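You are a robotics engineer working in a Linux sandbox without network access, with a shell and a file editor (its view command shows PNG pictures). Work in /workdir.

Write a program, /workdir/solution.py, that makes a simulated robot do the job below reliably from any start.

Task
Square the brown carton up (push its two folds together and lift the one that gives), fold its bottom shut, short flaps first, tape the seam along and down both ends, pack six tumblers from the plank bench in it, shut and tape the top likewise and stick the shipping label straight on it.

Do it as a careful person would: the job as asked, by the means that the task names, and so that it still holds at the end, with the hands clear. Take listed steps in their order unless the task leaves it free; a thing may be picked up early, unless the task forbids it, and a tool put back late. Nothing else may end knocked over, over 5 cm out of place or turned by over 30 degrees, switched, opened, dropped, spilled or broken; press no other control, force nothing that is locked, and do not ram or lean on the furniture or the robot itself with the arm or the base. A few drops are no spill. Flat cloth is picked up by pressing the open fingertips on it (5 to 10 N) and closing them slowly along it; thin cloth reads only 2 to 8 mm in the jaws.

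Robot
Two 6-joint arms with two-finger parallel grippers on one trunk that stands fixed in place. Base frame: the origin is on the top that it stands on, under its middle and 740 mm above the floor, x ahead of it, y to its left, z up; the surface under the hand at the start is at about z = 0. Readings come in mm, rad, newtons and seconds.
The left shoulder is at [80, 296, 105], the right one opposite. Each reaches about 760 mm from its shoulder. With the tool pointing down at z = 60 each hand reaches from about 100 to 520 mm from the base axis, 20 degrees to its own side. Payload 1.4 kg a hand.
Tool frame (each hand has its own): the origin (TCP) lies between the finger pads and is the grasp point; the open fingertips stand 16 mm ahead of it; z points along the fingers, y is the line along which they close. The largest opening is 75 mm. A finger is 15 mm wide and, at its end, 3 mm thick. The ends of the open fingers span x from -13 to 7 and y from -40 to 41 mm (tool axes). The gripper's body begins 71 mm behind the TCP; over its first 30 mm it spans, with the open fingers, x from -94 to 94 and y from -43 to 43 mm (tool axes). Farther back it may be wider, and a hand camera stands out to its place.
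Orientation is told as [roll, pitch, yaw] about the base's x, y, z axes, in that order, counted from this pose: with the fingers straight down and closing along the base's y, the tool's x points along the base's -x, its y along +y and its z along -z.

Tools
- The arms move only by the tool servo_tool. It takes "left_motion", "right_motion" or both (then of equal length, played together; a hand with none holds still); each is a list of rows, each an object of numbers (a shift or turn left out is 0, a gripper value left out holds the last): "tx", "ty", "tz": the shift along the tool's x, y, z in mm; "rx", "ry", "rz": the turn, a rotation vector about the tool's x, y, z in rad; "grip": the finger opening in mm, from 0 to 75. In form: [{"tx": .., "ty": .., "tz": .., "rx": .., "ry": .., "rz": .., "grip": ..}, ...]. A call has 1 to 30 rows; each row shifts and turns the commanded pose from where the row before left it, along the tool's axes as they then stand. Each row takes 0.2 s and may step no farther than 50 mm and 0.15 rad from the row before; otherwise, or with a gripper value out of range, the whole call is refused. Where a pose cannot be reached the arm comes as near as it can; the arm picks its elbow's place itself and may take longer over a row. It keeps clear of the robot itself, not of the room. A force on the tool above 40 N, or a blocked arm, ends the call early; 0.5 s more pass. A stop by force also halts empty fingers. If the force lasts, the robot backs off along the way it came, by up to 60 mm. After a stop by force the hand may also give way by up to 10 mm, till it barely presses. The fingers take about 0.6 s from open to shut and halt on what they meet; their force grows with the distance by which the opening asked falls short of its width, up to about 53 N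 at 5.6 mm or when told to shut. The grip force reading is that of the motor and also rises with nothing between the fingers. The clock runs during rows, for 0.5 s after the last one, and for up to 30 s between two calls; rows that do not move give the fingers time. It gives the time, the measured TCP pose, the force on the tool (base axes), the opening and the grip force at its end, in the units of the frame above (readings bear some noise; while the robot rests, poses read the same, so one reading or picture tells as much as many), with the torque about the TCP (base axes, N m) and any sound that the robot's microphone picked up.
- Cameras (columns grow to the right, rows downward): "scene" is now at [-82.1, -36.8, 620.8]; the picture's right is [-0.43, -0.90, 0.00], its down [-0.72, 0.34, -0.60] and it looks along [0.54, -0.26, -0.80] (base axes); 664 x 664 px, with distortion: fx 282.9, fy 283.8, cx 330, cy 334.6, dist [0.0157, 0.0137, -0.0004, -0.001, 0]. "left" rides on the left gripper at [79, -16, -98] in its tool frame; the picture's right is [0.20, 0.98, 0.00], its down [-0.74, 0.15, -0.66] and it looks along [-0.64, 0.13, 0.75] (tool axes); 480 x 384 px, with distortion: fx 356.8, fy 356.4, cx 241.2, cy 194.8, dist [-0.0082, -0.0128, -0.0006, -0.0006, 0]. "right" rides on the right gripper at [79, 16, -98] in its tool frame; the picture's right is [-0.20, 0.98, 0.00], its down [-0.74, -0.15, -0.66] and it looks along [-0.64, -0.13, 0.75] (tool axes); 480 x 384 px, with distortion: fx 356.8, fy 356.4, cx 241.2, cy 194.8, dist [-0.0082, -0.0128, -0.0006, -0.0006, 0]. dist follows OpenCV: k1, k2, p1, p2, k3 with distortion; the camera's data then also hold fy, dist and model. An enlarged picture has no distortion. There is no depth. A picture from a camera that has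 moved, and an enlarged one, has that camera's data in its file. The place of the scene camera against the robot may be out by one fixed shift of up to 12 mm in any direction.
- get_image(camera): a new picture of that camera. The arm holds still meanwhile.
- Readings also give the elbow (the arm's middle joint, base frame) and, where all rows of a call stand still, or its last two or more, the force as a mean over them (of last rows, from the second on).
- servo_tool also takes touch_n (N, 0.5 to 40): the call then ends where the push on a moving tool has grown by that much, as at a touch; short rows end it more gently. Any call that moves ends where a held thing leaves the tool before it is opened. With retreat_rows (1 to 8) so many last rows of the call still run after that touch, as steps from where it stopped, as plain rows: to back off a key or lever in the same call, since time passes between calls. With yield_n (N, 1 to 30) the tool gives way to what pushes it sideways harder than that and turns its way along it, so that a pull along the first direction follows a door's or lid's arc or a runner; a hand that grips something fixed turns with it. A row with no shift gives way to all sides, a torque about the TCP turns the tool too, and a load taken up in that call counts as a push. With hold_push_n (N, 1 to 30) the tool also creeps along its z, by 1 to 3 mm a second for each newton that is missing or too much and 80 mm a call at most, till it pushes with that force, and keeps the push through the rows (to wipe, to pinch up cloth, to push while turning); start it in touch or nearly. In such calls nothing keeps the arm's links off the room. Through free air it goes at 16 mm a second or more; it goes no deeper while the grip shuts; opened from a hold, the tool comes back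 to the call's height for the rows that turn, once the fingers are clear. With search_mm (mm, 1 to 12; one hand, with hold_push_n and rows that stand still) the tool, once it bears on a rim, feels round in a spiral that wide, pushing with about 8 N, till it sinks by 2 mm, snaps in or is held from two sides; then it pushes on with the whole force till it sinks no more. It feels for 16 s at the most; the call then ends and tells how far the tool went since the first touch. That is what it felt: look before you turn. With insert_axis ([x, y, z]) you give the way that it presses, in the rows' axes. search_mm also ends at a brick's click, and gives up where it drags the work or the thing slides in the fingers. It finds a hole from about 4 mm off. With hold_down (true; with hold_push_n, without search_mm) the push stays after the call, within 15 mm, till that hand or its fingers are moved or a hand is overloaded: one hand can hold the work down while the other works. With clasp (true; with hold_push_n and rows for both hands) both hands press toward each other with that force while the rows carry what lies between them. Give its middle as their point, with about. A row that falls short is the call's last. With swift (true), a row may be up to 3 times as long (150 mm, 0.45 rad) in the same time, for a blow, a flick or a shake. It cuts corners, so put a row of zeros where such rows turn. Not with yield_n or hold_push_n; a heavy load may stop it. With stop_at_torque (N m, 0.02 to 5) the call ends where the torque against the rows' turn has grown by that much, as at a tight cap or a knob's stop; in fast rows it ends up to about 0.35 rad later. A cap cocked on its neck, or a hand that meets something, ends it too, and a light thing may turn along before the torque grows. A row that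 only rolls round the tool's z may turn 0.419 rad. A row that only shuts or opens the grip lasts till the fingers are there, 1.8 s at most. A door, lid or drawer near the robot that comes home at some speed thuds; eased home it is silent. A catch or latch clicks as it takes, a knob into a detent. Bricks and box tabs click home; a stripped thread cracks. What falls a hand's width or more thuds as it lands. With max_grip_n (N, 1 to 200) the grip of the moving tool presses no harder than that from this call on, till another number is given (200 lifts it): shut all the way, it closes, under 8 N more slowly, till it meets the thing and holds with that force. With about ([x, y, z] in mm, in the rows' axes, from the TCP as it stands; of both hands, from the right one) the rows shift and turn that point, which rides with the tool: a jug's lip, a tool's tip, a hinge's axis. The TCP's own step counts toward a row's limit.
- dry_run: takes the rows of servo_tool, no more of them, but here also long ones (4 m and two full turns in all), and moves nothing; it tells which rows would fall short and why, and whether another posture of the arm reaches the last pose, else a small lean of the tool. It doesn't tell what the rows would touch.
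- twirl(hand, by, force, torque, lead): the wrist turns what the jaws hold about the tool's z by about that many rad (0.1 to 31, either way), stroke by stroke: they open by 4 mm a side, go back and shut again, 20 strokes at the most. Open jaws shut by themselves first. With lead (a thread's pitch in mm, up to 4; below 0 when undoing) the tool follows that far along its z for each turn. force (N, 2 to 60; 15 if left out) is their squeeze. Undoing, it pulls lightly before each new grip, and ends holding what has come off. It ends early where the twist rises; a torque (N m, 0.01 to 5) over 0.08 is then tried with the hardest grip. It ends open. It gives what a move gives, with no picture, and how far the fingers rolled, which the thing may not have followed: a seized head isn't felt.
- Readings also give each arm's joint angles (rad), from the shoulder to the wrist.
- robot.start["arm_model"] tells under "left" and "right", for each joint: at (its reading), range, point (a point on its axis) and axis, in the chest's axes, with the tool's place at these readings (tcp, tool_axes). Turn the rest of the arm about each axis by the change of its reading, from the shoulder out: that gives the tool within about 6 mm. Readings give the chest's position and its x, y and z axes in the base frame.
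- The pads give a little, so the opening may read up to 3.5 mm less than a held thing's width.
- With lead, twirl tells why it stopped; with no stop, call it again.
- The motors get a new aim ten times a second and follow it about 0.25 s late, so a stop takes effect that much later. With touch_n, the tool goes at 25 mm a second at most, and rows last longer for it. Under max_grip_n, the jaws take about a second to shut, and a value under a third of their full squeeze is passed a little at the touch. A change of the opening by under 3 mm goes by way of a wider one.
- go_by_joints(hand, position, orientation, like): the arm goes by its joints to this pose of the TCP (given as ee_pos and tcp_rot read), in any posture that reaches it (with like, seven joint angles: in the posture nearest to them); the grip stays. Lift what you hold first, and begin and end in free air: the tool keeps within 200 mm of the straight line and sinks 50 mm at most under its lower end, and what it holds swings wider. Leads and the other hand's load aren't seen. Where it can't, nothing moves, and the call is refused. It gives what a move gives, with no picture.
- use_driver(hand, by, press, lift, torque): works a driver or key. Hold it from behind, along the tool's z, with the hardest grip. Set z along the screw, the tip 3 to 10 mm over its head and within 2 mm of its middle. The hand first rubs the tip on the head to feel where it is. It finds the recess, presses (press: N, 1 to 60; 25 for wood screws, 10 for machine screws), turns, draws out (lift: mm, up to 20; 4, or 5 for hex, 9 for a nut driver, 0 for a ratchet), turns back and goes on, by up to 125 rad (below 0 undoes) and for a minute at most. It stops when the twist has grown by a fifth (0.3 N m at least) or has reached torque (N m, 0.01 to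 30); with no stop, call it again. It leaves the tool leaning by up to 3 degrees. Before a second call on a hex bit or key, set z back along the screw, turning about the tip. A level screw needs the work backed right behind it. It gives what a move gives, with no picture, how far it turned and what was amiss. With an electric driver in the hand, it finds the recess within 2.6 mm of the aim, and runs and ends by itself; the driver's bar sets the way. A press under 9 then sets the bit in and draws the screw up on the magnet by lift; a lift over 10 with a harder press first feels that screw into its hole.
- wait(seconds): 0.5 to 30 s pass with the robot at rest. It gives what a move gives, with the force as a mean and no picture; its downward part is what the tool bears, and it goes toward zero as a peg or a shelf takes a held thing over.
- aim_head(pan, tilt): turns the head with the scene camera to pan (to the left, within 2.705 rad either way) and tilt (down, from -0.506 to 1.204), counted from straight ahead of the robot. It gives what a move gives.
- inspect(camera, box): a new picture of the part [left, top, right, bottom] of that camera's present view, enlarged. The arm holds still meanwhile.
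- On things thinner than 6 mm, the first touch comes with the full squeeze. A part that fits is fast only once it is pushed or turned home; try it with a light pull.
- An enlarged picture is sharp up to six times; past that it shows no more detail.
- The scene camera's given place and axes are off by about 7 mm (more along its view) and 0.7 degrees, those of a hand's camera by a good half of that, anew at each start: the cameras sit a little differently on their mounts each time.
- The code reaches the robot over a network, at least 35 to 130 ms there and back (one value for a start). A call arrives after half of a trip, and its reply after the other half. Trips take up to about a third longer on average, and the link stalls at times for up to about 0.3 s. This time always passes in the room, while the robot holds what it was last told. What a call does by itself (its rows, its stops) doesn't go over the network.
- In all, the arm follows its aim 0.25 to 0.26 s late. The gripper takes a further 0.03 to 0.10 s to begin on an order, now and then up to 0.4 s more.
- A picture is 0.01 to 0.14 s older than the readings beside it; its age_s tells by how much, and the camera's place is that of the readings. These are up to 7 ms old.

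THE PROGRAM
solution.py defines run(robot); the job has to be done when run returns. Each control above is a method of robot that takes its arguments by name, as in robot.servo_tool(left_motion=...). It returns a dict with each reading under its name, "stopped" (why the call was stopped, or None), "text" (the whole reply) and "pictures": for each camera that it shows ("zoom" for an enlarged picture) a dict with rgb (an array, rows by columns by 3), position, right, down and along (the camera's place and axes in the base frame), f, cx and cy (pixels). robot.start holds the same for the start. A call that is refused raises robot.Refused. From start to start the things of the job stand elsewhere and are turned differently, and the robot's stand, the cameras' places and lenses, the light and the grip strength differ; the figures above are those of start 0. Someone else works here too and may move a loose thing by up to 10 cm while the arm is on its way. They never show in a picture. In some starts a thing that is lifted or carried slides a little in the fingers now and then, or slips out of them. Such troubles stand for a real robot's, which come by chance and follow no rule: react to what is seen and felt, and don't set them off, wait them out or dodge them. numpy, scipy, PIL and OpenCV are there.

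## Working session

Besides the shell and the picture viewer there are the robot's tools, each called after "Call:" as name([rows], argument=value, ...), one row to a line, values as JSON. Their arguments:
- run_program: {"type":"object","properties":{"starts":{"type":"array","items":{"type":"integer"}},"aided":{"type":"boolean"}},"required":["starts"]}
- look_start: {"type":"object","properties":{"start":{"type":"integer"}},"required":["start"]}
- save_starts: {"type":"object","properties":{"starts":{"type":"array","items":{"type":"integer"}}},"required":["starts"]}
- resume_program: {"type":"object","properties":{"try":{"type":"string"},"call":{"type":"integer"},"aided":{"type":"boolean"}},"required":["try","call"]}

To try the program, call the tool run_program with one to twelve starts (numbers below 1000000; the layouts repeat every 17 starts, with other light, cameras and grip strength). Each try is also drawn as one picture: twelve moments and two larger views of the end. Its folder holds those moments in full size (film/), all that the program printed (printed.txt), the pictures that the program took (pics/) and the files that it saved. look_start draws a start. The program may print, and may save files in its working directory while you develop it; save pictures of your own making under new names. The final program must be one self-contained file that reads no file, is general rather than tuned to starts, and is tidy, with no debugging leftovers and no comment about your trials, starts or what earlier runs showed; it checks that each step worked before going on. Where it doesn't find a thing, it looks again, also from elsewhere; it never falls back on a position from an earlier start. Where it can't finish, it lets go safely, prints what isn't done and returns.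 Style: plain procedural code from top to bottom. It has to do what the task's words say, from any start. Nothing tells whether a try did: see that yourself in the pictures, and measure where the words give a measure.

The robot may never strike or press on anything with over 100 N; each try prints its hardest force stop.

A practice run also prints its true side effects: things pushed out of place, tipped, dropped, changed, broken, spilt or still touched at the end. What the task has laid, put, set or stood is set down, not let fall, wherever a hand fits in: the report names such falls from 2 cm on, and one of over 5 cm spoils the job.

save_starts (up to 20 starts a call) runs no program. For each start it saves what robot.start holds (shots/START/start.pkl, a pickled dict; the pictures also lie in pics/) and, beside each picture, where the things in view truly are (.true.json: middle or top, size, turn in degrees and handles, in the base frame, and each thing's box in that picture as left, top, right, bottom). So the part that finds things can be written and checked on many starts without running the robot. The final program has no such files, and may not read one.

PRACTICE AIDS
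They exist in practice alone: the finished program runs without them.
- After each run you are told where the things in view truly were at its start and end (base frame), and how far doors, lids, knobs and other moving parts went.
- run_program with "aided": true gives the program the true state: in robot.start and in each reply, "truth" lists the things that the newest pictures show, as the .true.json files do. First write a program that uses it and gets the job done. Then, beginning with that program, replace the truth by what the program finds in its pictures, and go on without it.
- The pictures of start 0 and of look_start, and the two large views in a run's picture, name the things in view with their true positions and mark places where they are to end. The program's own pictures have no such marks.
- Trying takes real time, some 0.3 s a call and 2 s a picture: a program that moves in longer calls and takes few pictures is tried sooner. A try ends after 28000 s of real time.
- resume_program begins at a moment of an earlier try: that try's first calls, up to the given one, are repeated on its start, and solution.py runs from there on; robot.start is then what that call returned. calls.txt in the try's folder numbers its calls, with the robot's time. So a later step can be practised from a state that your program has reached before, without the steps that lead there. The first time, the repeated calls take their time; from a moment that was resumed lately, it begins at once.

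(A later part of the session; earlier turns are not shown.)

```bash
cd /workdir; cat src/b_move.py src/j_flaps.py src/z_job.py
```

```text
# ---------------------------------------------------------------- moving

STATE = {}
STIFFNESS = vec(80, 80, 80, 10.5, 10.5, 10.5)


class Trouble(Exception):
    """A step of the job could not be done."""


def begin(robot):
    STATE.update(robot=robot, reading=robot.start, scene_fix=np.eye(4),
                 sag=np.zeros(6), load={h: (0, None) for h in SIDE},
                 offset={h: np.zeros(6) for h in SIDE}, shift={h: np.zeros(3) for h in SIDE},
                 mount={h: np.eye(4) for h in SIDE}, held={h: np.zeros((0, 3)) for h in SIDE},
                 solids={}, astray=set(), tumblers={}, fallen={}, holding={}, packed=[], misses=[])
    STATE['command'] = {h: read_pose(h) for h in SIDE}


def read_joints(hand, reading=None):
    return np.delete((reading or STATE['reading'])[hand + '_joint angles'], 2)


def read_pose(hand, reading=None):
    reading = reading or STATE['reading']
    R = Rotation.from_euler('xyz', reading[hand + '_tcp_rot']).as_matrix() @ TOOL_DOWN
    return pose(reading[hand + '_ee_pos'], R)


def joint_error(hand, q):
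    return STATE['offset'][hand] + STATE['sag'] * gravity_load(hand, q)


def to_true(hand, T):
    """Where the tool truly is when it reads T."""
    q = ik(hand, T)[0]
    return true_pose(hand, q + joint_error(hand, q))


def true_pose(hand, q):
    return shifted(fk(hand, q), STATE['shift'][hand])


def true_joints(hand, T):
    return ik(hand, shifted(T, -STATE['shift'][hand]))[0]


def motor_joints(hand, T):
    q = true_joints(hand, T)
    return q - joint_error(hand, q - joint_error(hand, q)) + load_lead(hand, q)


def load_lead(hand, q):
    """How far the motors' aims must lead for the joints to bear what the hand carries."""
    weight, centre = STATE['load'][hand]
    return 1e-3 * weight * jacobian(hand, q, centre)[2] / STIFFNESS if weight else np.zeros(6)


def where(hand):
    return to_true(hand, read_pose(hand))


def aim(hand):
    told = ik(hand, STATE['command'][hand])[0]
    q = told + joint_error(hand, told)
    for _ in range(3):
        read = told - load_lead(hand, q)
        q = read + joint_error(hand, read)
    return true_pose(hand, q)


def jacobian(hand, q, point):
    """How a point of the tool shifts (mm) and how the tool turns for each joint."""
    T = fk(hand, q)
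    others = [fk(hand, q + 1e-4 * step) for step in np.eye(6)]
    return np.array([np.r_[apply(U, point) - apply(T, point), turn_vector(U[:3, :3] @ T[:3, :3].T)]
                     for U in others]).T / 1e-4


def joint_range(hand):
    offset = STATE['offset'][hand]
    return Q_LOW + np.maximum(offset, 0) + 0.01, Q_HIGH + np.minimum(offset, 0) - 0.01


def pushing(hand, T, push, point=TIP):
    """The pose to ask for so that the soft arm, held at T, pushes with that force (N) at a point of the tool."""
    q = true_joints(hand, T)
    q = q + 1e-3 * jacobian(hand, q, point)[:3].T @ np.asarray(push, float) / STIFFNESS
    allowed = np.clip(q, *joint_range(hand))
    return true_pose(hand, allowed if np.abs(allowed - q).max() < 0.1 else q)


def tip_in(frame, hand, point=TIP):
    return apply(inverse(frame) @ where(hand), point)


def gap(hand):
    return STATE['reading'][hand + '_finger_gap']


def reach_margin(hand, T):
    q, margin = ik(hand, shifted(T, -STATE['shift'][hand]))
    q = q - STATE['offset'][hand]
    return min(margin, (q - Q_LOW).min(), (Q_HIGH - q).min())


def within_reach(hand, T):
    """The pose itself, or else the nearest one that the joints allow, rather tilted than shifted."""
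    def miss(q):
        U = true_pose(hand, q)
        return np.r_[U[:3, 3] - T[:3, 3], 30 * turn_vector(U[:3, :3] @ T[:3, :3].T)]

    if reach_margin(hand, T) >= 0.005:
        return T
    low, high = joint_range(hand)
    low[2] += FOREARM_BEND + 0.05
    nearest = true_pose(hand, least_squares(miss, np.clip(true_joints(hand, T), low + 1e-3, high - 1e-3), bounds=(low, high)).x)
    if max(np.divide(apart(nearest, T), (10, 0.25))) > 1:
        raise Trouble('the %s hand cannot reach where it should go' % hand)
    return nearest


def apart(A, B):
    """Distance (mm) and angle (rad) between two poses."""
    cosine = (np.trace(A[:3, :3].T @ B[:3, :3]) - 1) / 2
    return np.linalg.norm(A[:3, 3] - B[:3, 3]), np.arccos(np.clip(cosine, -1, 1))


def between(A, B, share):
    turn = turn_vector(A[:3, :3].T @ B[:3, :3])
    return pose(A[:3, 3] + share * (B[:3, 3] - A[:3, 3]), A[:3, :3] @ turn_matrix(share * turn))


def play(paths, grips=None, **options):
    """Runs the hands through equally long lists of true poses, a row each. Tells whether it ended at a touch."""
    count = len(next(iter(paths.values())))
    for first in range(0, count, 30):
        motions = {}
        for hand, path in paths.items():
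            rows = []
            for T in path[first:first + 30]:
                goal = fk(hand, motor_joints(hand, T))
                step = inverse(STATE['command'][hand]) @ goal
                row = dict(zip(('tx', 'ty', 'tz', 'rx', 'ry', 'rz'),
                               map(float, [*step[:3, 3], *turn_vector(step[:3, :3])])))
                if grips and hand in grips:
                    row['grip'] = float(grips[hand])
                rows.append(row)
                STATE['command'][hand] = goal
            motions[hand + '_motion'] = rows
        reading = STATE['reading'] = STATE['robot'].servo_tool(**motions, **options)
        if 'out of reach' in reading['text'] or reading['stopped']:
            print('   STOP', [l[:150] for l in reading['text'].split('\n') if ('stopped' in l and 'as was asked' not in l) or 'out of reach' in l])  # DEV
            STATE['astray'] |= set(paths)
        if reading['stopped']:
            for hand in paths:
                STATE['command'][hand] = read_pose(hand)
            if 'touch_n' in options:
                return True
            raise Trouble('a move ended early: %s' % reading['stopped'])
    return False


def realign(hand):
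    """After a move that ended early, gives the arm its aim anew as a whole pose. Needs free air."""
    if hand in STATE['astray']:
        T = STATE['command'][hand]
        angles = Rotation.from_matrix(T[:3, :3] @ TOOL_DOWN).as_euler('xyz')
        try:
            STATE['reading'] = STATE['robot'].go_by_joints(
                hand=hand, position=T[:3, 3].tolist(), orientation=angles.tolist(),
                like=np.insert(ik(hand, T)[0], 2, 0).tolist())
            STATE['astray'].discard(hand)
        except STATE['robot'].Refused as refusal:
            print('the %s arm keeps its aim: %s' % (hand, refusal))


def move(step=30.0, turn=0.11, grips=None, options=None, unbroken=False, **goals):
    """Straight lines through true poses; lists for two hands are passed point by point together. An unbroken move takes
    longer steps where it wouldn't fit into one call."""
    goals = {h: g if isinstance(g, list) else [g] for h, g in goals.items()}
    legs = max(map(len, goals.values()))
    goals = {h: [aim(h)] + g + g[-1:] * (legs - len(g)) for h, g in goals.items()}
    spans = np.array([[apart(A, B) for A, B in zip(g, g[1:])] for g in goals.values()]).max(0)
    if unbroken:
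        step = max(step, spans[:, 0].sum() / (29 - legs))
    counts = np.maximum(1, np.ceil((spans / [step, turn]).max(1) - 1e-6)).astype(int)
    paths = {h: [within_reach(h, between(A, B, (i + 1) / count)) for A, B, count in zip(g, g[1:], counts) for i in range(count)]
             for h, g in goals.items()}
    return play(paths, grips, **(options or {}))


def steer(hand, T, push=(0, 0, 0), lead=(0, 0, 0), within=5.0, rounds=2, axes=(1, 1, 1), step=10.0):
    """Brings the fingertips to a pose against what resists, aiming beyond it by what they fall short along the axes.
    Gives that lead, to be kept for the next stretch."""
    for _ in range(rounds):
        move(step=step, **{hand: shifted(pushing(hand, T, push), lead)})
        short = (apply(T, TIP) - apply(where(hand), TIP)) * axes
        if np.linalg.norm(short) < within:
            break
        lead = np.clip(lead + short, -25, 25)
    return lead


def feel_down(hand, T, point=TIP):
    """Sets a point of the hand lightly on what it is meant to touch at T, and gives the height there."""
    move(step=5, **{hand: [shifted(T, 10 * Z), pushing(hand, shifted(T, -6 * Z), -3.5 * Z, point)]})
    return apply(where(hand), point)[2]


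def pause(seconds):
    STATE['reading'] = STATE['robot'].wait(seconds=seconds)


def bear_down(hand, T, push):
    """Presses on what lies under the fingertips at T."""
    steer(hand, T, -push * Z, rounds=3, within=3, axes=(1, 1, 0))


def lean_on(hand, push, point=TIP):
    """Pushes from where the hand stands; less hard where the soft arm trails its aim so far that it counts as blocked."""
    T, resting = where(hand), read_pose(hand)
    for share in (1, 0.8, 0.6):
        try:
            return move(step=10, **{hand: pushing(hand, T, share * push, point)})
        except Trouble:
            if 'blocked' not in str(STATE['reading']['stopped']):
                raise
            STATE['command'][hand] = resting
    raise Trouble('the %s arm is blocked' % hand)


def joint_path(hand, waypoints, step=42.0):
    path = []
    for qa, qb in zip(waypoints, waypoints[1:]):
        probes = [true_pose(hand, qa + (qb - qa) * k / 8) for k in range(9)]
        spans = np.array([apart(A, B) for A, B in zip(probes, probes[1:])])
        count = max(1, int(np.ceil(8 * (spans / [step, step / 320]).max())))
        path += [true_pose(hand, qa + (qb - qa) * (k + 1) / count) for k in range(count)]
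    return path


def swing(grips=None, **goals):
    """Moves by the joints to true joint angles."""
    paths = {h: joint_path(h, [true_joints(h, aim(h)), np.asarray(q, float)]) for h, q in goals.items()}
    count = max(map(len, paths.values()))
    return play({h: p + p[-1:] * (count - len(p)) for h, p in paths.items()}, grips)


def set_grip(hand, opening, **options):
    play({hand: [aim(hand)]}, {hand: opening}, **options)
    return gap(hand)


# ---------------------------------------------------------------- flaps

def fold_flap_pair(frame, half, hinge, leans, yaw, opening, furthest):
    """Both hands at once fold the two upper flaps that stand half from the middle along the frame's y, and hold them
    for a while. The fingers' lean from upright goes from the first value to the second as the flaps come level."""
    def at(hand, angle, push=0.0, off=0.0):
        inward, a = -SIDE[hand] * Y, np.radians(angle)
        along, normal = np.cos(a) * Z + np.sin(a) * inward, np.cos(a) * inward - np.sin(a) * Z
        R = leaning((yaw - np.pi / 2) * SIDE[hand], np.radians(np.interp(angle, (0, 90), leans)))
        tip = hinge * Z - half * inward + 53 * along - (2 + off) * normal
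        return pushing(hand, frame @ fingers_at(tip, R), push * frame[:3, :3] @ normal)

    def go(*stations):
        move(step=10, **{h: [at(h, *station) for station in stations] for h in SIDE})
        print('   fold', stations[-1], *(tip_in(frame, h).round() for h in SIDE))  # DEV

    travel({h: opening for h in SIDE}, **{h: raised(h, at(h, 0, 0, 25), 40) for h in SIDE})
    confirm_carton()
    go((0, 0, 20), (0, 0, 5), (15, 1.5), (30, 3), (45, 4))
    go(*((angle, 4) for angle in np.linspace(60, furthest, 6)), (furthest, 7))
    pause(4)
    go(*((angle,) for angle in np.linspace(furthest - 15, furthest - 75, 5)))
    move(**{h: raised(h, shifted(aim(h), 35 * SIDE[h] * frame[:3, 1]), 40) for h in SIDE})
    park('left', 'right')


def at_top_end(hand, carton, inward, z):
    """The fingertips at the hand's own end of the upright carton, measured from that short flap's hinge."""
    if hand == 'left':
        return carton @ fingers_at((102 - inward, 33, 91 + z), leaning(-np.pi / 2, 0.35))
    return carton @ fingers_at((inward - 102, 12, 91 + z), leaning(1.05, 0.9) @ rz(-1.0))


def crease_top_short_flaps(hands):
    """Each of these hands in turn folds its flap down onto the tumblers, while the other backs the carton's far end."""
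    carton = STATE['carton']
    travel({h: 0 for h in SIDE}, **{h: raised(h, at_top_end(h, carton, -22, 46), 50) for h in SIDE})
    confirm_carton()
    move(step=15, **{h: at_top_end(h, carton, -22, 46) for h in SIDE})
    for hand in hands:
        stop, inward = OTHER[hand], -SIDE[hand] * carton[:3, 0]
        move(step=15, **{stop: at_top_end(stop, carton, -20, -12)})
        steer(stop, at_top_end(stop, carton, -3, -12), -1.5 * inward)
        lead = 0 * Z
        for depth, z in ((12, 48), (24, 48), (42, 40)):
            lead = steer(hand, at_top_end(hand, carton, depth, z), 4 * inward, lead)
            carton = carton @ pose((tip_in(carton, stop)[0] - 106 * SIDE[stop], 0, 0))
        steer(hand, at_top_end(hand, carton, 48, 15), inward - 3 * Z)
        bear_down(hand, at_top_end(hand, carton, 42, -14), 6)
        move(step=15, **{stop: [at_top_end(stop, carton, -20, -12), at_top_end(stop, carton, -22, 46)]})
        pause(6)
        snap()  # DEV
        move(step=15, **{hand: [at_top_end(hand, carton, 40, 46), at_top_end(hand, carton, -22, 46)]})
    return carton


def hold_top_short_flaps():
    """Leaves one open finger of the left hand on each short flap."""
    carton = STATE['carton']

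    def holder(x, z):
        return at_top_end('left', carton, 102 - x, z)

    travel({h: 0 for h in SIDE}, **{h: at_top_end(h, carton, -22, 46) for h in SIDE})
    move(grips={'left': 75}, left=holder(20, 55), right=at_top_end('right', carton, 38, 46))
    steer('right', at_top_end('right', carton, 38, -8), -3 * Z, within=3, rounds=3)
    lead = steer('left', holder(15, 8), -2 * Z, within=3)
    snap()  # DEV
    lead = steer('left', holder(0, -3), -2 * Z, lead, within=2, rounds=4)
    move(step=15, right=[at_top_end('right', carton, 34, 15), at_top_end('right', carton, -22, 46)])
    lead = steer('left', holder(0, -4), -4 * Z, lead, within=2.5)
    move(left=shifted(pushing('left', holder(0, -4), -4 * Z - 2.5 * carton[:3, 1]), lead))
    snap()  # DEV


def long_flap_poses(hand, carton, other):
    """Poses for the closed fingers on a long flap: beside it, along its fold, and off it again."""
    spots = ((-25, 90), (-25, 60), (-10, 60), (18, 56), (38, 46), (43, 20), (42, 2), (35, 40), (10, 75))
    side = SIDE[hand]
    turns = (rz(yaw * side) @ leaning(-side * np.pi / 2, lean) @ rz(-side * roll)
             for lean in (1.05, 0.85, 1.2) for yaw in (0.4, 0, 0.7) for roll in (1.5, 1.0, 0))
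    margin, poses = roomiest(hand, ([carton @ fingers_at((0, side * (72 - inward), 95 + z), R) for inward, z in spots[:5]]
                                    for R in turns), ignore=['carton'], other=other)
    print('long flap', hand, margin)  # DEV
    return [fingers_at(apply(carton, (0, side * (72 - inward), 95 + z)), poses[0][:3, :3]) for inward, z in spots]


def fold_top_long_flaps(holding):
    """The right long flap goes first and takes the short ones over, if the left hand is holding them."""
    carton, poses = STATE['carton'], {}
    for hand in ('right', 'left'):
        inward = -SIDE[hand] * carton[:3, 1]
        way = poses[hand] = long_flap_poses(hand, carton, arm_at(OTHER[hand]))
        travel({hand: 0}, **{hand: way[0]})
        move(step=15, **{hand: way[1:3]})
        lead = steer(hand, way[3], 4.5 * inward - 2 * Z)
        snap()  # DEV
        steer(hand, way[4], 3 * inward - 3 * Z, lead)
        snap()  # DEV
        if hand == 'right' and holding:
            move(step=15, left=[shifted(where('left'), 25 * Z), raised('left', shifted(where('left'), 12 * inward), 125)])
            snap()  # DEV
        steer(hand, way[5], inward - 4 * Z)
        bear_down(hand, way[6], 10)
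        snap()  # DEV
    pause(6)
    move(step=15, **{h: poses[h][7:] for h in SIDE})
    snap()  # DEV


# ---------------------------------------------------------------- the job, step by step
# Each step starts from what it sees, so that it can be taken up again after a mishap.

def make_room():
    """Moves the tumblers and, if it must be, the label feeder out of the way of the carton and the hands."""
    gather_tumblers()
    label, berth = STATE['label'], feeder_berth()
    zones = WORK_ZONE + gun_lane()
    if berth is not label:
        zones += [solid(T, (-50, 110), (-190, 190), (-75, 100)) for T in frames_along([label, berth], 40)]
    note_label(berth)
    zones += [solid(T, (-180, 180), (-125, 125), (0, 100)) for T in flat_route()]
    note_label(label)
    clear_tumblers(zones)
    if berth is not label:
        slide_feeder(berth, confirm_label)
        see_label()
    gather_tumblers()
    clear_tumblers(zones)


def fetch_carton():
    for tried in range(6):
        distance, angle = apart(STATE['carton'], SQUARING_SITE)
        if distance < 14 and angle < 0.08 + 0.02 * tried:
            return
        spots = [(x, y, 13) for y in (0, 30, -30) for x in (-60, 0, -100, 60)]
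        margin, way = drag_poses(flat_route(), spots)
        print('drag', round(distance), round(np.degrees(angle)), 'margin', margin)  # DEV
        if margin < 0:
            break
        drag(way)
        note_carton(SQUARING_SITE, FLAT)
        park('right')
        see_carton()
    raise Trouble('the flat carton cannot be brought between the arms')


def square_up():
    if STATE['shape'] is FLAT:
        fetch_carton()
        flat = STATE['carton']
        square_carton()
        note_carton(flat @ place(-70, 0, 0), TUBE)
        park('right')
        if see_carton((STATE['carton'], TUBE), (flat, FLAT)) is FLAT:
            raise Trouble('the carton has not opened')


def tip_over(before, after, site, turn, half):
    """Rolls the carton from one shape into the next, unless it has that already."""
    if STATE['shape'] is before:
        bring_carton(site, 14)
        start = STATE['carton']
        goal = pose(site[:3, 3], start[:3, :3])
        roll_over(start @ place(0, 0, turn), half, goal)
        if see_carton((goal, after), (start, before)) is before:
            raise Trouble('the carton has not turned over')


def stand_bottom_up():
    tip_over(TUBE, STANDING, STANDING_SITE, 90, 104)


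def fold_bottom_short_flaps():
    bring_carton(STANDING_SITE, 14)
    fold_flap_pair(STATE['carton'] @ place(0, 0, 90), 102, 158, (52, 30), 0, 20, 138)
    see_carton((STATE['carton'], HALF_FOLDED), (STATE['carton'], STANDING))
    if min(see_flaps(0, 1)) < 66:
        raise Trouble('a short bottom flap has not stayed down')


def fold_bottom_long_flaps():
    if apart(STATE['carton'], SITE)[1] > 0.6:
        turn_by_flap(SITE)
        see_carton()
    bring_carton(SITE)
    fold_flap_pair(STATE['carton'], 72, 162, (57, 57), 0.45, 0, 90)
    see_carton((STATE['carton'], BOTTOM_FOLDED), (STATE['carton'], HALF_FOLDED))
    if min(see_flaps(2, 3)) < 35:
        raise Trouble('a long bottom flap has not stayed down')


def tape_shut(shut, depth, fold_again):
    if STATE['shape'] is not shut and min(see_flaps(2, 3)) < 46:
        fold_again()
    bring_carton(SITE)
    loose = STATE['shape']
    take_gun()
    whole = tape_seam(shut, depth)
    park('left')
    put_gun_down()
    park('right')
    if see_carton((STATE['carton'], shut), (STATE['carton'], loose)) is not shut or not tape_shows() or not whole:
        raise Trouble('the tape does not run unbroken along the seam and down both ends')


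def tape_bottom():
    tape_shut(BOTTOM_TAPED, 52, fold_bottom_long_flaps)


def turn_upright():
    tip_over(BOTTOM_TAPED, ON_END, SITE, 0, 74)
    tip_over(ON_END, UPRIGHT, SITE, 0, 74)
    bring_carton(SITE)
    park('left', 'right')


def pack():
    gather_tumblers()
    for _ in range(20):
        if len(STATE['packed']) == 6:
            return
        pack_next()
    raise Trouble('not all tumblers are packed')


def fold_top_short_flaps():
    bring_carton(SITE)
    angles = (0, 0) if STATE['shape'] is UPRIGHT else see_flaps(0, 1)
    carton = crease_top_short_flaps([h for h, angle in zip(('left', 'right'), angles) if angle < 52])
    see_carton((carton, TOP_CREASED), (carton, UPRIGHT))
    if min(see_flaps(0, 1)) < 52:
        raise Trouble('a short top flap has not stayed down')


def fold_top():
    bring_carton(SITE, 14)
    uncovered = STATE['shape'] is TOP_CREASED
    if uncovered:
        hold_top_short_flaps()
    fold_top_long_flaps(uncovered)
    note_carton(STATE['carton'], TOP_FOLDED)
    park('left', 'right')
    see_carton((STATE['carton'], TOP_FOLDED), (STATE['carton'], TOP_CREASED))
    if min(see_flaps(2, 3)) < 38:
        raise Trouble('a long top flap has not stayed down')


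def tape_top():
    tape_shut(TOP_TAPED, 41, fold_top)


def return_gun():
    """Slides the gun back to where it lay, rather a little short of it than beyond."""
    def back(leeway):
        distance = max(np.linalg.norm(apply(STATE['gun'], p) - apply(home, p)) for p in (0 * X, ROLL))
        print('gun from home', distance, np.degrees(apart(STATE['gun'], home)[1]))  # DEV
        return distance < 35 * leeway and apart(STATE['gun'], home)[1] < 0.35 * leeway

    home = STATE['homes']['gun']
    see_gun()
    for _ in range(7):
        if back(1) or not drag_gun(shifted(home, -15 * rz(bearing(home[:3, 3]))[:, 0])):
            break
    if not back(1.4):
        print('The tape gun lies a little short of its old place.')


def stick_label():
    if 'labelled' not in STATE:
        see_label()
        for _ in range(3):
            margin, site, hand, pick, lay, help_poses, spot, azimuth, up = label_plan()
            if site is STATE['carton']:
                break
            bring_carton(site)
        if margin < 0 or site is not STATE['carton']:
            raise Trouble('the hands have no room to bring the label to the carton')
        STATE['label spot'] = inverse(site) @ spot
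        lay_label(hand, pick, lay, help_poses, azimuth, up)
    see_carton()
    label, size = fit_label(STATE['carton view'], STATE['carton'] @ STATE['label spot'])
    if np.abs(size - (100, 76)).max() > 15:
        raise Trouble('the label does not lie on the carton')
    smooth_label(label)
    see_carton()
    label, size = fit_label(STATE['carton view'], label)
    print('label', (inverse(STATE['carton']) @ label)[:2, 3], np.degrees(yaw_of(inverse(STATE['carton']) @ label)), size)  # DEV
    if abs(np.sin(yaw_of(inverse(STATE['carton']) @ label))) > 0.14:
        print('The label is not quite straight.')


def return_feeder():
    label, home = STATE['label'], STATE['homes']['label']
    distance = apart(label, home)[0]
    if distance > 38:
        goal = between(label, home, 1 - 20 / distance)
        outline = apply(goal, FEEDER_OUTLINE[:-4])
        here, options = STATE['carton'], []
        for site in [here] + LABEL_SITES:
            carrying = np.inf if site is here else carrying_room(site)
            note_carton(site, TOP_TAPED)
            options.append((min(carrying, solid_distance(outline, STATE['solids']['carton']).min() - 5, feeder_clasp(goal)[0], 5), site))
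            note_carton(here, TOP_TAPED)
        bring_carton(max(options, key=lambda option: option[0])[1], 14)
        slide_feeder(goal, lambda: None)


def withdraw():
    """Sets down what the hands hold and takes them clear."""
    stopped = STATE['reading'].get('stopped')
    for hand in SIDE:
        name, spot, _ = STATE['holding'].get(hand, (None, None, None))
        if name and name != 'label' and (gap(hand) < 10 or 'left the tool' in str(stopped)):
            let_go(hand, 62)
            name, STATE['one is lost'] = None, True
        if name is None and gap(hand) < 10:
            set_grip(hand, 20)
        STATE['command'][hand] = read_pose(hand)
        STATE['astray'].add(hand)
        if np.abs(true_joints(hand, aim(hand)) - PARKED).max() > 0.2:
            move(step=15, **{hand: max((raised(hand, aim(hand), up) for up in (60, 30, 0)), key=lambda T: reach_margin(hand, T) > 0)})
        realign(hand)
    for hand, (name, spot, _) in list(STATE['holding'].items()):
        if OTHER[hand] not in STATE['holding']:
            park(OTHER[hand])
        if name == 'gun':
            put_gun_down()
        elif name != 'label':
            put_tumbler(hand, spot)
    park('left', 'right')


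def look_again():
    """After a mishap: where the carton and the loose things are now."""
    if 'homes' in STATE:
        if STATE['shape'] is FLAT:
            note_carton(search('carton', flat_carton_in), FLAT)
        else:
            see_carton()
        if 'labelled' not in STATE:
            see_label()


STEPS = [(calibrate, 'calibrating the arms'), (survey, 'finding the things'), (make_room, 'making room'),
         (square_up, 'squaring the carton up'), (stand_bottom_up, 'standing it bottom up'),
         (fold_bottom_short_flaps, 'folding the short bottom flaps'), (fold_bottom_long_flaps, 'folding the long bottom flaps'),
         (tape_bottom, 'taping the bottom'), (turn_upright, 'turning the carton upright'), (pack, 'packing the tumblers'),
         (fold_top_short_flaps, 'folding the short top flaps'), (fold_top, 'folding the long top flaps'),
         (tape_top, 'taping the top'), (return_gun, 'putting the tape gun back'), (stick_label, 'sticking the label on'),
         (return_feeder, 'putting the label feeder back')]


def see_through(step, words):
    """Does a step, and takes it up again a few times where it goes wrong. Tells whether it got done."""
    for tried in range(6):
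        try:
            if tried:
                withdraw()
                look_again()
            step()
            return True
        except (Trouble, STATE['robot'].Refused) as trouble:
            print('While %s: %s' % (words, trouble))
            DEV_TROUBLE(step, tried)  # DEV
    return False


def run(robot):
    begin(robot)
    undone = []
    for k, (step, words) in enumerate(STEPS):
        if not see_through(step, words):
            try:
                withdraw()
            except (Trouble, robot.Refused) as trouble:
                print('The hands are not clear: %s' % trouble)
            undone.append(words)
            if step not in (return_gun, stick_label):
                undone += [words for _, words in STEPS[k + 1:]]
                break
    print('Not done: %s.' % ', '.join(undone) if undone else 'The carton is packed, taped and labelled.')
```

```bash
cd /workdir; cat src/g_shift.py src/f_look.py
```

```text
# ---------------------------------------------------------------- shifting things over the bench

BENCH_FRICTION, DRAG_TIP = 0.38, vec(6, 0, 16)
ASKEW = 5  # the open carton is clasped that far off its middle, so that the squeeze holds it open
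WORK_ZONE = [solid(np.eye(4), (30, far), across, (0, 250)) for far, across in ((358, (-55, 30)), (335, (-130, 130)), (315, (-300, 320)))]
FEEDER_GRIPS = {'left': 0, 'right': 66}  # the aims of two hands that press hard overlap, so they must interlock
FEEDER_OUTLINE = np.vstack([pieces_of(loop(rectangle(-26, 92, -60, 60, -40)))[:, 0], rectangle(-50, 0, -38, 38, 0)])


def frames_along(stations, spacing):
    frames = [stations[0]]
    for A, B in zip(stations, stations[1:]):
        count = max(1, int(np.ceil(max(np.divide(apart(A, B), (spacing, spacing / 200))))))
        frames += [between(A, B, (k + 1) / count) for k in range(count)]
    return frames


def sweep_room(frames, outline, boxes):
    """How far a thing stays from these boxes on its way. What it stands close to at first only must not get closer."""
    margin = np.inf
    for box in boxes:
        distances = [solid_distance(apply(T, outline), box).min() for T in frames]
        margin = min(margin, min(distances) + max(0, 22 - distances[0]))
    return margin


def drag_poses(frames, spots):
    """The roomiest way for both right fingertips to stay on one of these spots of the flat carton while it passes the
    frames. They turn a little farther, since the carton's turn trails theirs."""
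    def ways():
        for spot, turn in itertools.product(np.array(spots), np.radians([0, 30, -30, 60, -60, 90, -90])):
            outward = [bearing(apply(T, spot)) - yaw_of(T) for T in (frames[0], frames[-1])]
            azimuth = outward[0] + wrap(outward[1] - outward[0]) / 2 + turn
            beyond = frames[-1] @ pose(spot, rz(np.clip(wrap(yaw_of(frames[-1]) - yaw_of(frames[0])), -0.13, 0.13))) @ pose(-spot)
            tilted = ((T @ fingers_at(spot, leaning(azimuth, tilt), DRAG_TIP) for tilt in np.arange(0, 1.11, 0.05))
                      for T in frames[:-1] + [beyond])
            way = [next((T for T in poses if reach_margin('right', T) > 0.07), None) for poses in map(list, tilted)]
            if all(T is not None for T in way):
                yield [raised('right', way[0], 50), *way, raised('right', way[-1], 50)]

    return roomiest('right', ways(), 75, ['carton'], ample=18)


def drag(way):
    """Presses the open right fingertips on the flat carton and takes it along. Its height is felt anew for each stretch."""
    travel({'right': 75}, right=way[0])
    confirm_carton()
    move(step=10, right=[raised('right', way[1], 12), pushing('right', way[1], -7 * Z, DRAG_TIP)])
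    for first in range(1, len(way) - 2, 3):
        stretch = way[first:min(first + 4, len(way) - 1)]
        start, end = apply(stretch[0], DRAG_TIP), apply(stretch[-1], DRAG_TIP)
        level = np.clip(apply(where('right'), DRAG_TIP)[2] - start[2], -10, 10) * Z
        force = BENCH_FRICTION * 13 * unit(end - start + 1e-6) - 12 * Z
        move(step=12, right=[pushing('right', shifted(T, level), force, DRAG_TIP) for T in stretch])
        print('   drag', level[2].round(), (apply(where('right'), DRAG_TIP) - end).round())  # DEV
    here = where('right')
    move(step=8, right=[pushing('right', here, -7 * Z, DRAG_TIP), raised('right', here, 15), raised('right', here, 50)])


def carry_poses(hand, start, goal, spot, opening, ignore, steepest=0.75):
    """Poses for clasping a spot of the wall on the hand's side, from one place to another."""
    def at(frame, out, lean):
        return frame @ on_wall(spot + SIDE[hand] * out * Y, -SIDE[hand] * Y, 0 * Z, lean)

    return roomiest(hand, ([raised(hand, at(start, 25, lean), up), at(start, 14, lean), at(start, 0, lean),
                            at(goal, 0, lean), at(goal, 16, lean), raised(hand, at(goal, 25, lean), 70)]
                           for up in (70, 35) for lean in (0.65, 0.5, 0.75, 0.35, 0.95, 1.1) if lean <= steepest), opening, ignore, ample=14)


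def carry(poses, start, goal, grips, squeeze, pull, lift, confirm):
    """Clasps a thing between both hands and takes it from one place to another."""
    def clasped(hand, k, frame, up, force):
        return pushing(hand, shifted(poses[hand][k], up * Z), force - squeeze * SIDE[hand] * frame[:3, 1])

    force = pull * unit(goal[:3, 3] - start[:3, 3] + 1e-6)
    travel(grips, **{h: poses[h][0] for h in SIDE})
    confirm()
    move(step=20, **{h: poses[h][1] for h in SIDE})
    ways = {h: [poses[h][2], clasped(h, 2, start, 0, 0), clasped(h, 2, start, lift, force),
                clasped(h, 3, goal, lift, force), clasped(h, 3, goal, 0, 0), poses[h][3], poses[h][4]] for h in SIDE}
    move(step=8, unbroken=squeeze > 10, **ways)
    move(step=20, **{h: poses[h][5] for h in SIDE})


def carton_clasp(goal):
    """Where the carton is clasped to take it to the goal: the margin, each hand's poses, and the two frames."""
    start, shape = STATE['carton'], STATE['shape']
    crosswise = abs(start[1, 0]) > 0.8
    turn = place(0, 0, -90 * np.sign(start[1, 0]) if crosswise else 0)
    across = (104 if crosswise else 74) * Y - ASKEW * ((shape is TUBE) * Z + (shape is STANDING) * X)
    options = []
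    for ahead in (0, 8, 16):
        spot = vec(ahead, 0, max(55, shape['height']))
        plans = {h: carry_poses(h, start @ turn, goal @ turn, spot + SIDE[h] * across, 45, ['carton']) for h in SIDE}
        options.append((min(plan[0] for plan in plans.values()), {h: plans[h][1] for h in SIDE}, start @ turn, goal @ turn))
        if options[-1][0] > 5 or shape is not TUBE:
            break
    return max(options, key=lambda option: option[0])


def carrying_room(goal):
    """The least margin of the hands and of the shut carton on its way to the goal."""
    outline = pieces_of(loop(rectangle(-104, 104, -74, 74, 73)))[:, 0]
    boxes = [box for name, box in STATE['solids'].items() if name != 'carton']
    return min(carton_clasp(goal)[0] + 8, sweep_room(frames_along([STATE['carton'], goal], 50), outline, boxes))


def bring_carton(goal, within=8.0):
    """Carries the carton to the goal unless it stands close enough to it."""
    for tried in range(4):
        distance, angle = apart(STATE['carton'], goal)
        if max(distance, 130 * angle) < within * (1, 1, 2, 2.5)[tried]:
            return
        margin, poses, start, end = carton_clasp(goal)
        print('carry', round(distance), round(np.degrees(angle)), 'margin', round(margin))  # DEV
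        if margin < -20 or tried == 3:
            raise Trouble('the carton cannot be brought to its place')
        loaded = len(STATE['packed']) / 6
        carry(poses, start, end, dict.fromkeys(SIDE, 45), 5 + 3 * loaded, loaded, 8, confirm_carton)
        see_carton((goal, STATE['shape']))


def feeder_clasp(goal, ignore=()):
    start, end = (T @ pose((41, 0, -LABEL_HEIGHT)) for T in (STATE['label'], goal))
    plans = {h: carry_poses(h, start, end, vec(0, 60 * SIDE[h], 35), FEEDER_GRIPS[h], ['feeder', 'label', *ignore], 1.1) for h in SIDE}
    return min(plan[0] for plan in plans.values()), {h: plans[h][1] for h in SIDE}, start, end


def feeder_berth():
    """The nearest place for the feeder outside the work zone."""
    label, best = STATE['label'], (-np.inf, None)
    boxes = [STATE['solids'][name] for name in ('wall', 'leaflet', 'gun')]
    for shift in sorted([0 * Z, *level_grid(-10, 200, -200, 200, 10).reshape(-1, 3)], key=np.linalg.norm):
        goal = shifted(label, shift)
        if min(solid_distance(apply(goal, FEEDER_OUTLINE), zone).min() for zone in WORK_ZONE) > (8 if shift.any() else -3):
            if not shift.any():
                return label
            margin = sweep_room(frames_along([label, goal], 30), FEEDER_OUTLINE, boxes)
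            margin = min(margin, feeder_clasp(goal, STATE['tumblers'])[0] if margin > best[0] else margin)
            best = max(best, (margin, goal), key=lambda option: option[0])
            if margin > 12:
                break
    print('berth', best[0], best[1][:2, 3] - label[:2, 3])  # DEV
    if best[0] < 0:
        raise Trouble('there is no place to slide the label feeder to')
    return best[1]


def slide_feeder(goal, confirm):
    margin, poses, start, end = feeder_clasp(goal)
    print('slide feeder', margin)  # DEV
    if margin < -5:
        raise Trouble('the hands have no room beside the label feeder')
    carry(poses, start, end, FEEDER_GRIPS, 15, 7, 0, confirm)
    note_label(goal)
    park('left', 'right')


# ---------------------------------------------------------------- keeping track of the things

def note_carton(frame, shape, skew=0):
    points = carton_panels(**shape)[0].reshape(-1, 3)
    STATE['carton'], STATE['shape'], STATE['skew'] = frame, shape, skew
    STATE['solids']['carton'] = solid(frame, *zip(points.min(0) * [1, 1, 0] - 1, points.max(0) + 1))


def note_label(label):
    STATE['label'] = label
    STATE['solids']['feeder'] = solid(label, (-26, 92), (-60, 60), (-75, 0))
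    if 'labelled' not in STATE:
        STATE['solids']['label'] = solid(label, (-50, -26), (-38, 38), (-75, 2))


def note_gun(gun):
    STATE['gun'] = gun
    STATE['solids']['gun'] = solid(gun, (40, 243), (-46, 81), (-29, 29))
    STATE['solids']['handle'] = solid(gun, (-64, 40), (-11, 11), (-29, 16))


def note_tumbler(name, spot):
    STATE['tumblers'][name] = vec(*spot[:2], 0)
    STATE['solids'][name] = solid(pose((*spot[:2], 0)), (-23, 23), (-23, 23), (0, GLASS_HEIGHT))


def note_fallen(name, frame):
    STATE['fallen'][name] = frame
    STATE['solids'][name] = solid(frame, (-23, 23), (-23, 23), (0, GLASS_HEIGHT))


def forget_tumbler(name):
    for kind in ('tumblers', 'fallen', 'solids'):
        STATE[kind].pop(name, None)


def turn_head(by):
    if by != STATE.get('head turn', 0):
        STATE['robot'].aim_head(pan=HEAD[0] + by, tilt=HEAD[1])
        STATE['head turn'] = by
    STATE['overview'] = look('scene')
    return STATE['overview']


def search(what, find):
    """Tries find on an overview of the bench; if need be again with the right arm swung aside and the head turned."""
    park('left', 'right')
    for posture, head in ((PARKED, 0), (AWAY, 0), (AWAY, -0.3), (PARKED, 0.4)):
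        if np.abs(true_joints('right', aim('right')) - posture).max() > 0.05:
            travel(right=true_pose('right', posture))
        found = find(turn_head(head))
        if found is not None:
            break
    if head:
        turn_head(0)
    park('right')
    if found is None:
        raise Trouble('%s not found' % what)
    return found


def fixtures_in(view):
    (wall_score, wall), (leaflet_score, leaflet) = find_wall(view), find_leaflet(view)
    return (wall, leaflet) if wall_score > 0.3 and leaflet_score > 0.2 else None


def label_near(guess):
    view = look_at(corners(guess, (-90, 90), (-80, 80), (0,)))
    label, size = fit_label(view, guess)
    return label if np.abs(size - (100, 76)).max() < 5 else None


def label_in(view):
    return next((label for label in (label_near(guess) for _, guess in label_guesses(view)) if label is not None), None)


def gun_in(view):
    for _, guess in gun_guesses(view):
        gun, share = fit_gun(look_at(corners(guess, (-90, 200), (-50, 100), (-29, 29))), guess)
        print('gun', gun[:2, 3], np.degrees(yaw_of(gun)).round(1), round(share, 2), apply(gun, (90, 18, 0))[:2].round(), [(t.get('centre'), t.get('yaw')) for t in truth('gun')])  # DEV
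        if share > 0.33:
            return gun
    return None


def flat_carton_in(view):
    for _, guess in flat_carton_guesses(view):
        close = look_at(corners(guess, (-190, 190), (-135, 135), (0,)))
        frame, support = max((fit_carton(close, FLAT, guess @ place(0, 0, turn)) for turn in (0, 180)), key=lambda fit: fit[1])
        if support > 0.7:
            return frame
    return None


def bench_closeups(view, first):
    """Enlarged pictures of the bench, tile by tile from a first place on, each with its tile. Last, the left hand's
    camera looks at what the carton hides."""
    grid, free = free_wood(view)
    tiles = [(x, x + 240, y, y + 270) for x in (-60, 180, 420) for y in (-540, -270, 0, 270)]
    for x0, x1, y0, y1 in sorted(tiles, key=lambda t: np.hypot(t[0] + 120 - first[0], t[2] + 135 - first[1])):
        if free[(grid[..., 0] > x0) & (grid[..., 0] < x1) & (grid[..., 1] > y0) & (grid[..., 1] < y1)].any():
            yield look_at(corners(np.eye(4), (x0 - 25, x1 + 25), (y0 - 25, y1 + 25), (GLASS_HEIGHT,))), (x0 - 4, x1 + 4, y0 - 4, y1 + 4)
    for y in (230, 110) * (STATE['shape'] is not FLAT):
        travel(left=raised('left', pose((400, y, 100), leaning(-1.45, 0.1)), 65))
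        close = look('left')
        park('left')
        yield close, (300, 500, y - 220, y - 20)


def tumblers_on_bench(view):
    """The poses of the tumblers that are not packed yet, looked for till all of them are beyond doubt. Fallen ones are
    looked for only where one is missed."""
    known, count, found = list(STATE['tumblers'].values()), 6 - len(STATE['packed']), []
    flat = STATE['shape'] is FLAT
    taken = [STATE['solids'][name] for name in ('feeder', 'leaflet', *GUN_PARTS) + ('carton',) * (not flat)]
    for close, (x0, x1, y0, y1) in bench_closeups(view, np.mean([vec(280, -50, 0)] + 9 * known, 0)):
        fallen = fallen_in(close, vec(x0 + x1, y0 + y1) / 2, 140) if STATE.get('one is lost') else []
        standing = [(score, pose((*spot, 0))) for score, spot in tumblers_in(close, (x0, x1, y0, y1))]
        for score, frame in [(CLEAR_RIM, T) for T in fallen] + standing:
            rim = on_level(close, project(close, apply(frame, GLASS_HEIGHT * Z)), GLASS_HEIGHT)[0]
            middle = apply(frame, GLASS_HEIGHT / 2 * Z)
            foot, sight = vec(*middle[:2], 5), close['T'][:3, 3] - middle
            if (x0 < middle[0] < x1 and y0 < middle[1] < y1 and all(np.linalg.norm(rim - other) > 30 for _, other, _ in found)
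                    and min(solid_distance(foot, box) for box in taken) > 6):
                lift = FLAT_TOP * (flat and solid_distance(foot, STATE['solids']['carton']) < 0)
                score += any(np.hypot(*(middle - spot)[:2]) < 10 for spot in known)
                found.append((score, rim, shifted(frame, lift * sight / sight[2])))
        if sum(score > CLEAR_RIM for score, _, _ in found) >= count:
            break
    STATE['one is lost'] = len(found) < count
    return None if STATE['one is lost'] else [frame for _, _, frame in sorted(found, key=lambda find: -find[0])[:count]]


def see_tumblers():
    frames = search('tumblers', tumblers_on_bench)
    for name in [*STATE['tumblers'], *STATE['fallen']]:
        forget_tumbler(name)
    for k, frame in enumerate(frames):
        if frame[2, 2] > 0.5:
            note_tumbler('tumbler %d' % k, frame[:3, 3])
        else:
            note_fallen('tumbler %d' % k, frame)
    print('tumblers', [T[:2, 3].round().tolist() for T in frames], list(STATE['fallen']))  # DEV


def see_gun():
    note_gun(search('tape gun', gun_in))


def see_label():
    note_label(search('label', label_in))


def carton_view(frame, shape, margin):
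    points = carton_panels(**shape)[0].reshape(-1, 3)
    return look_at(corners(frame, *zip(points.min(0) - [margin, margin, 0], points.max(0) + [margin, margin, 0])))


def see_carton(*expected):
    """Finds the carton in one of the expected (frame, shape) pairs, at first near them and then farther off, and gives
    its shape. Without any, it is expected as last noted."""
    expected = expected or [(STATE['carton'], STATE['shape'])]
    for margin, shifts, needed in ((50, (0,), 0.7), (140, (-100, -50, 0, 50, 100), 0.62)):
        view = carton_view(*expected[0], margin)
        fits = [(*fit_carton(view, shape, shifted(frame, (dx, dy, 0)), 32, 0.24), shape)
                for frame, shape in expected for dx in shifts for dy in shifts]
        frame, support, shape = max(fits, key=lambda fit: fit[1])
        frame, support, skew = fit_skewed(view, shape, frame)
        if support <= needed and len(shifts) > 1 and 'upper' in shape and 'taped' not in shape:
            frame, support = fit_carton(view, flap_angles(view, shape | {'skew': skew}, frame, (2, 3, 0, 1)), frame, 8, 0)
        DEV_CARTON(frame, [round(f[1], 2) for f in fits[:4]] + [support, skew])  # DEV
        if support > needed:
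            note_carton(frame, shape, skew)
            STATE['carton view'] = view
            return shape
        park(*(h for h in SIDE if h not in STATE['holding']))
    raise Trouble('the carton is not to be seen in the shape that it should have')


def see_flaps(*flaps):
    """The angles of these upper flaps in the last picture of the carton."""
    shape = {'upper': (0, 0, 0, 0), 'skew': STATE['skew']} | STATE['shape']
    upper = flap_angles(STATE['carton view'], shape, STATE['carton'], flaps)['upper']
    print('flaps', upper)  # DEV
    return [upper[k] for k in flaps]


def confirm_carton():
    """With the hands beside it, makes sure that the carton still stands where it did."""
    frame, shape = STATE['carton'], STATE['shape'] | {'skew': STATE['skew']}
    view = carton_view(frame, shape, 20)
    seen, support = fit_carton(view, shape, frame, 14, 0)
    unmoved = edge_support(view, in_sight(view, frame, *carton_panels(**shape)))
    print('confirm', round(unmoved, 2), round(support, 2), round(apart(seen, frame)[0]))  # DEV
    if max(support, unmoved) < 0.45 or (apart(seen, frame)[0] > 9 and support > unmoved + 0.05):
        raise Trouble('the carton has been moved')


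def survey():
    wall, leaflet = search('wall and leaflet', fixtures_in)
    STATE['solids']['wall'] = solid(wall, (0, 200), (-2000, 2000), (-100, 1500))
    STATE['solids']['leaflet'] = solid(leaflet @ pose(R=ry(np.pi / 6)), (0, 170), (-210, 210), (0, 306))
    STATE['wood'] = free_wood(STATE['overview'])
    see_label()
    note_carton(search('carton', flat_carton_in), FLAT)
    see_gun()
    STATE['homes'] = {'label': STATE['label'], 'gun': STATE['gun']}
```

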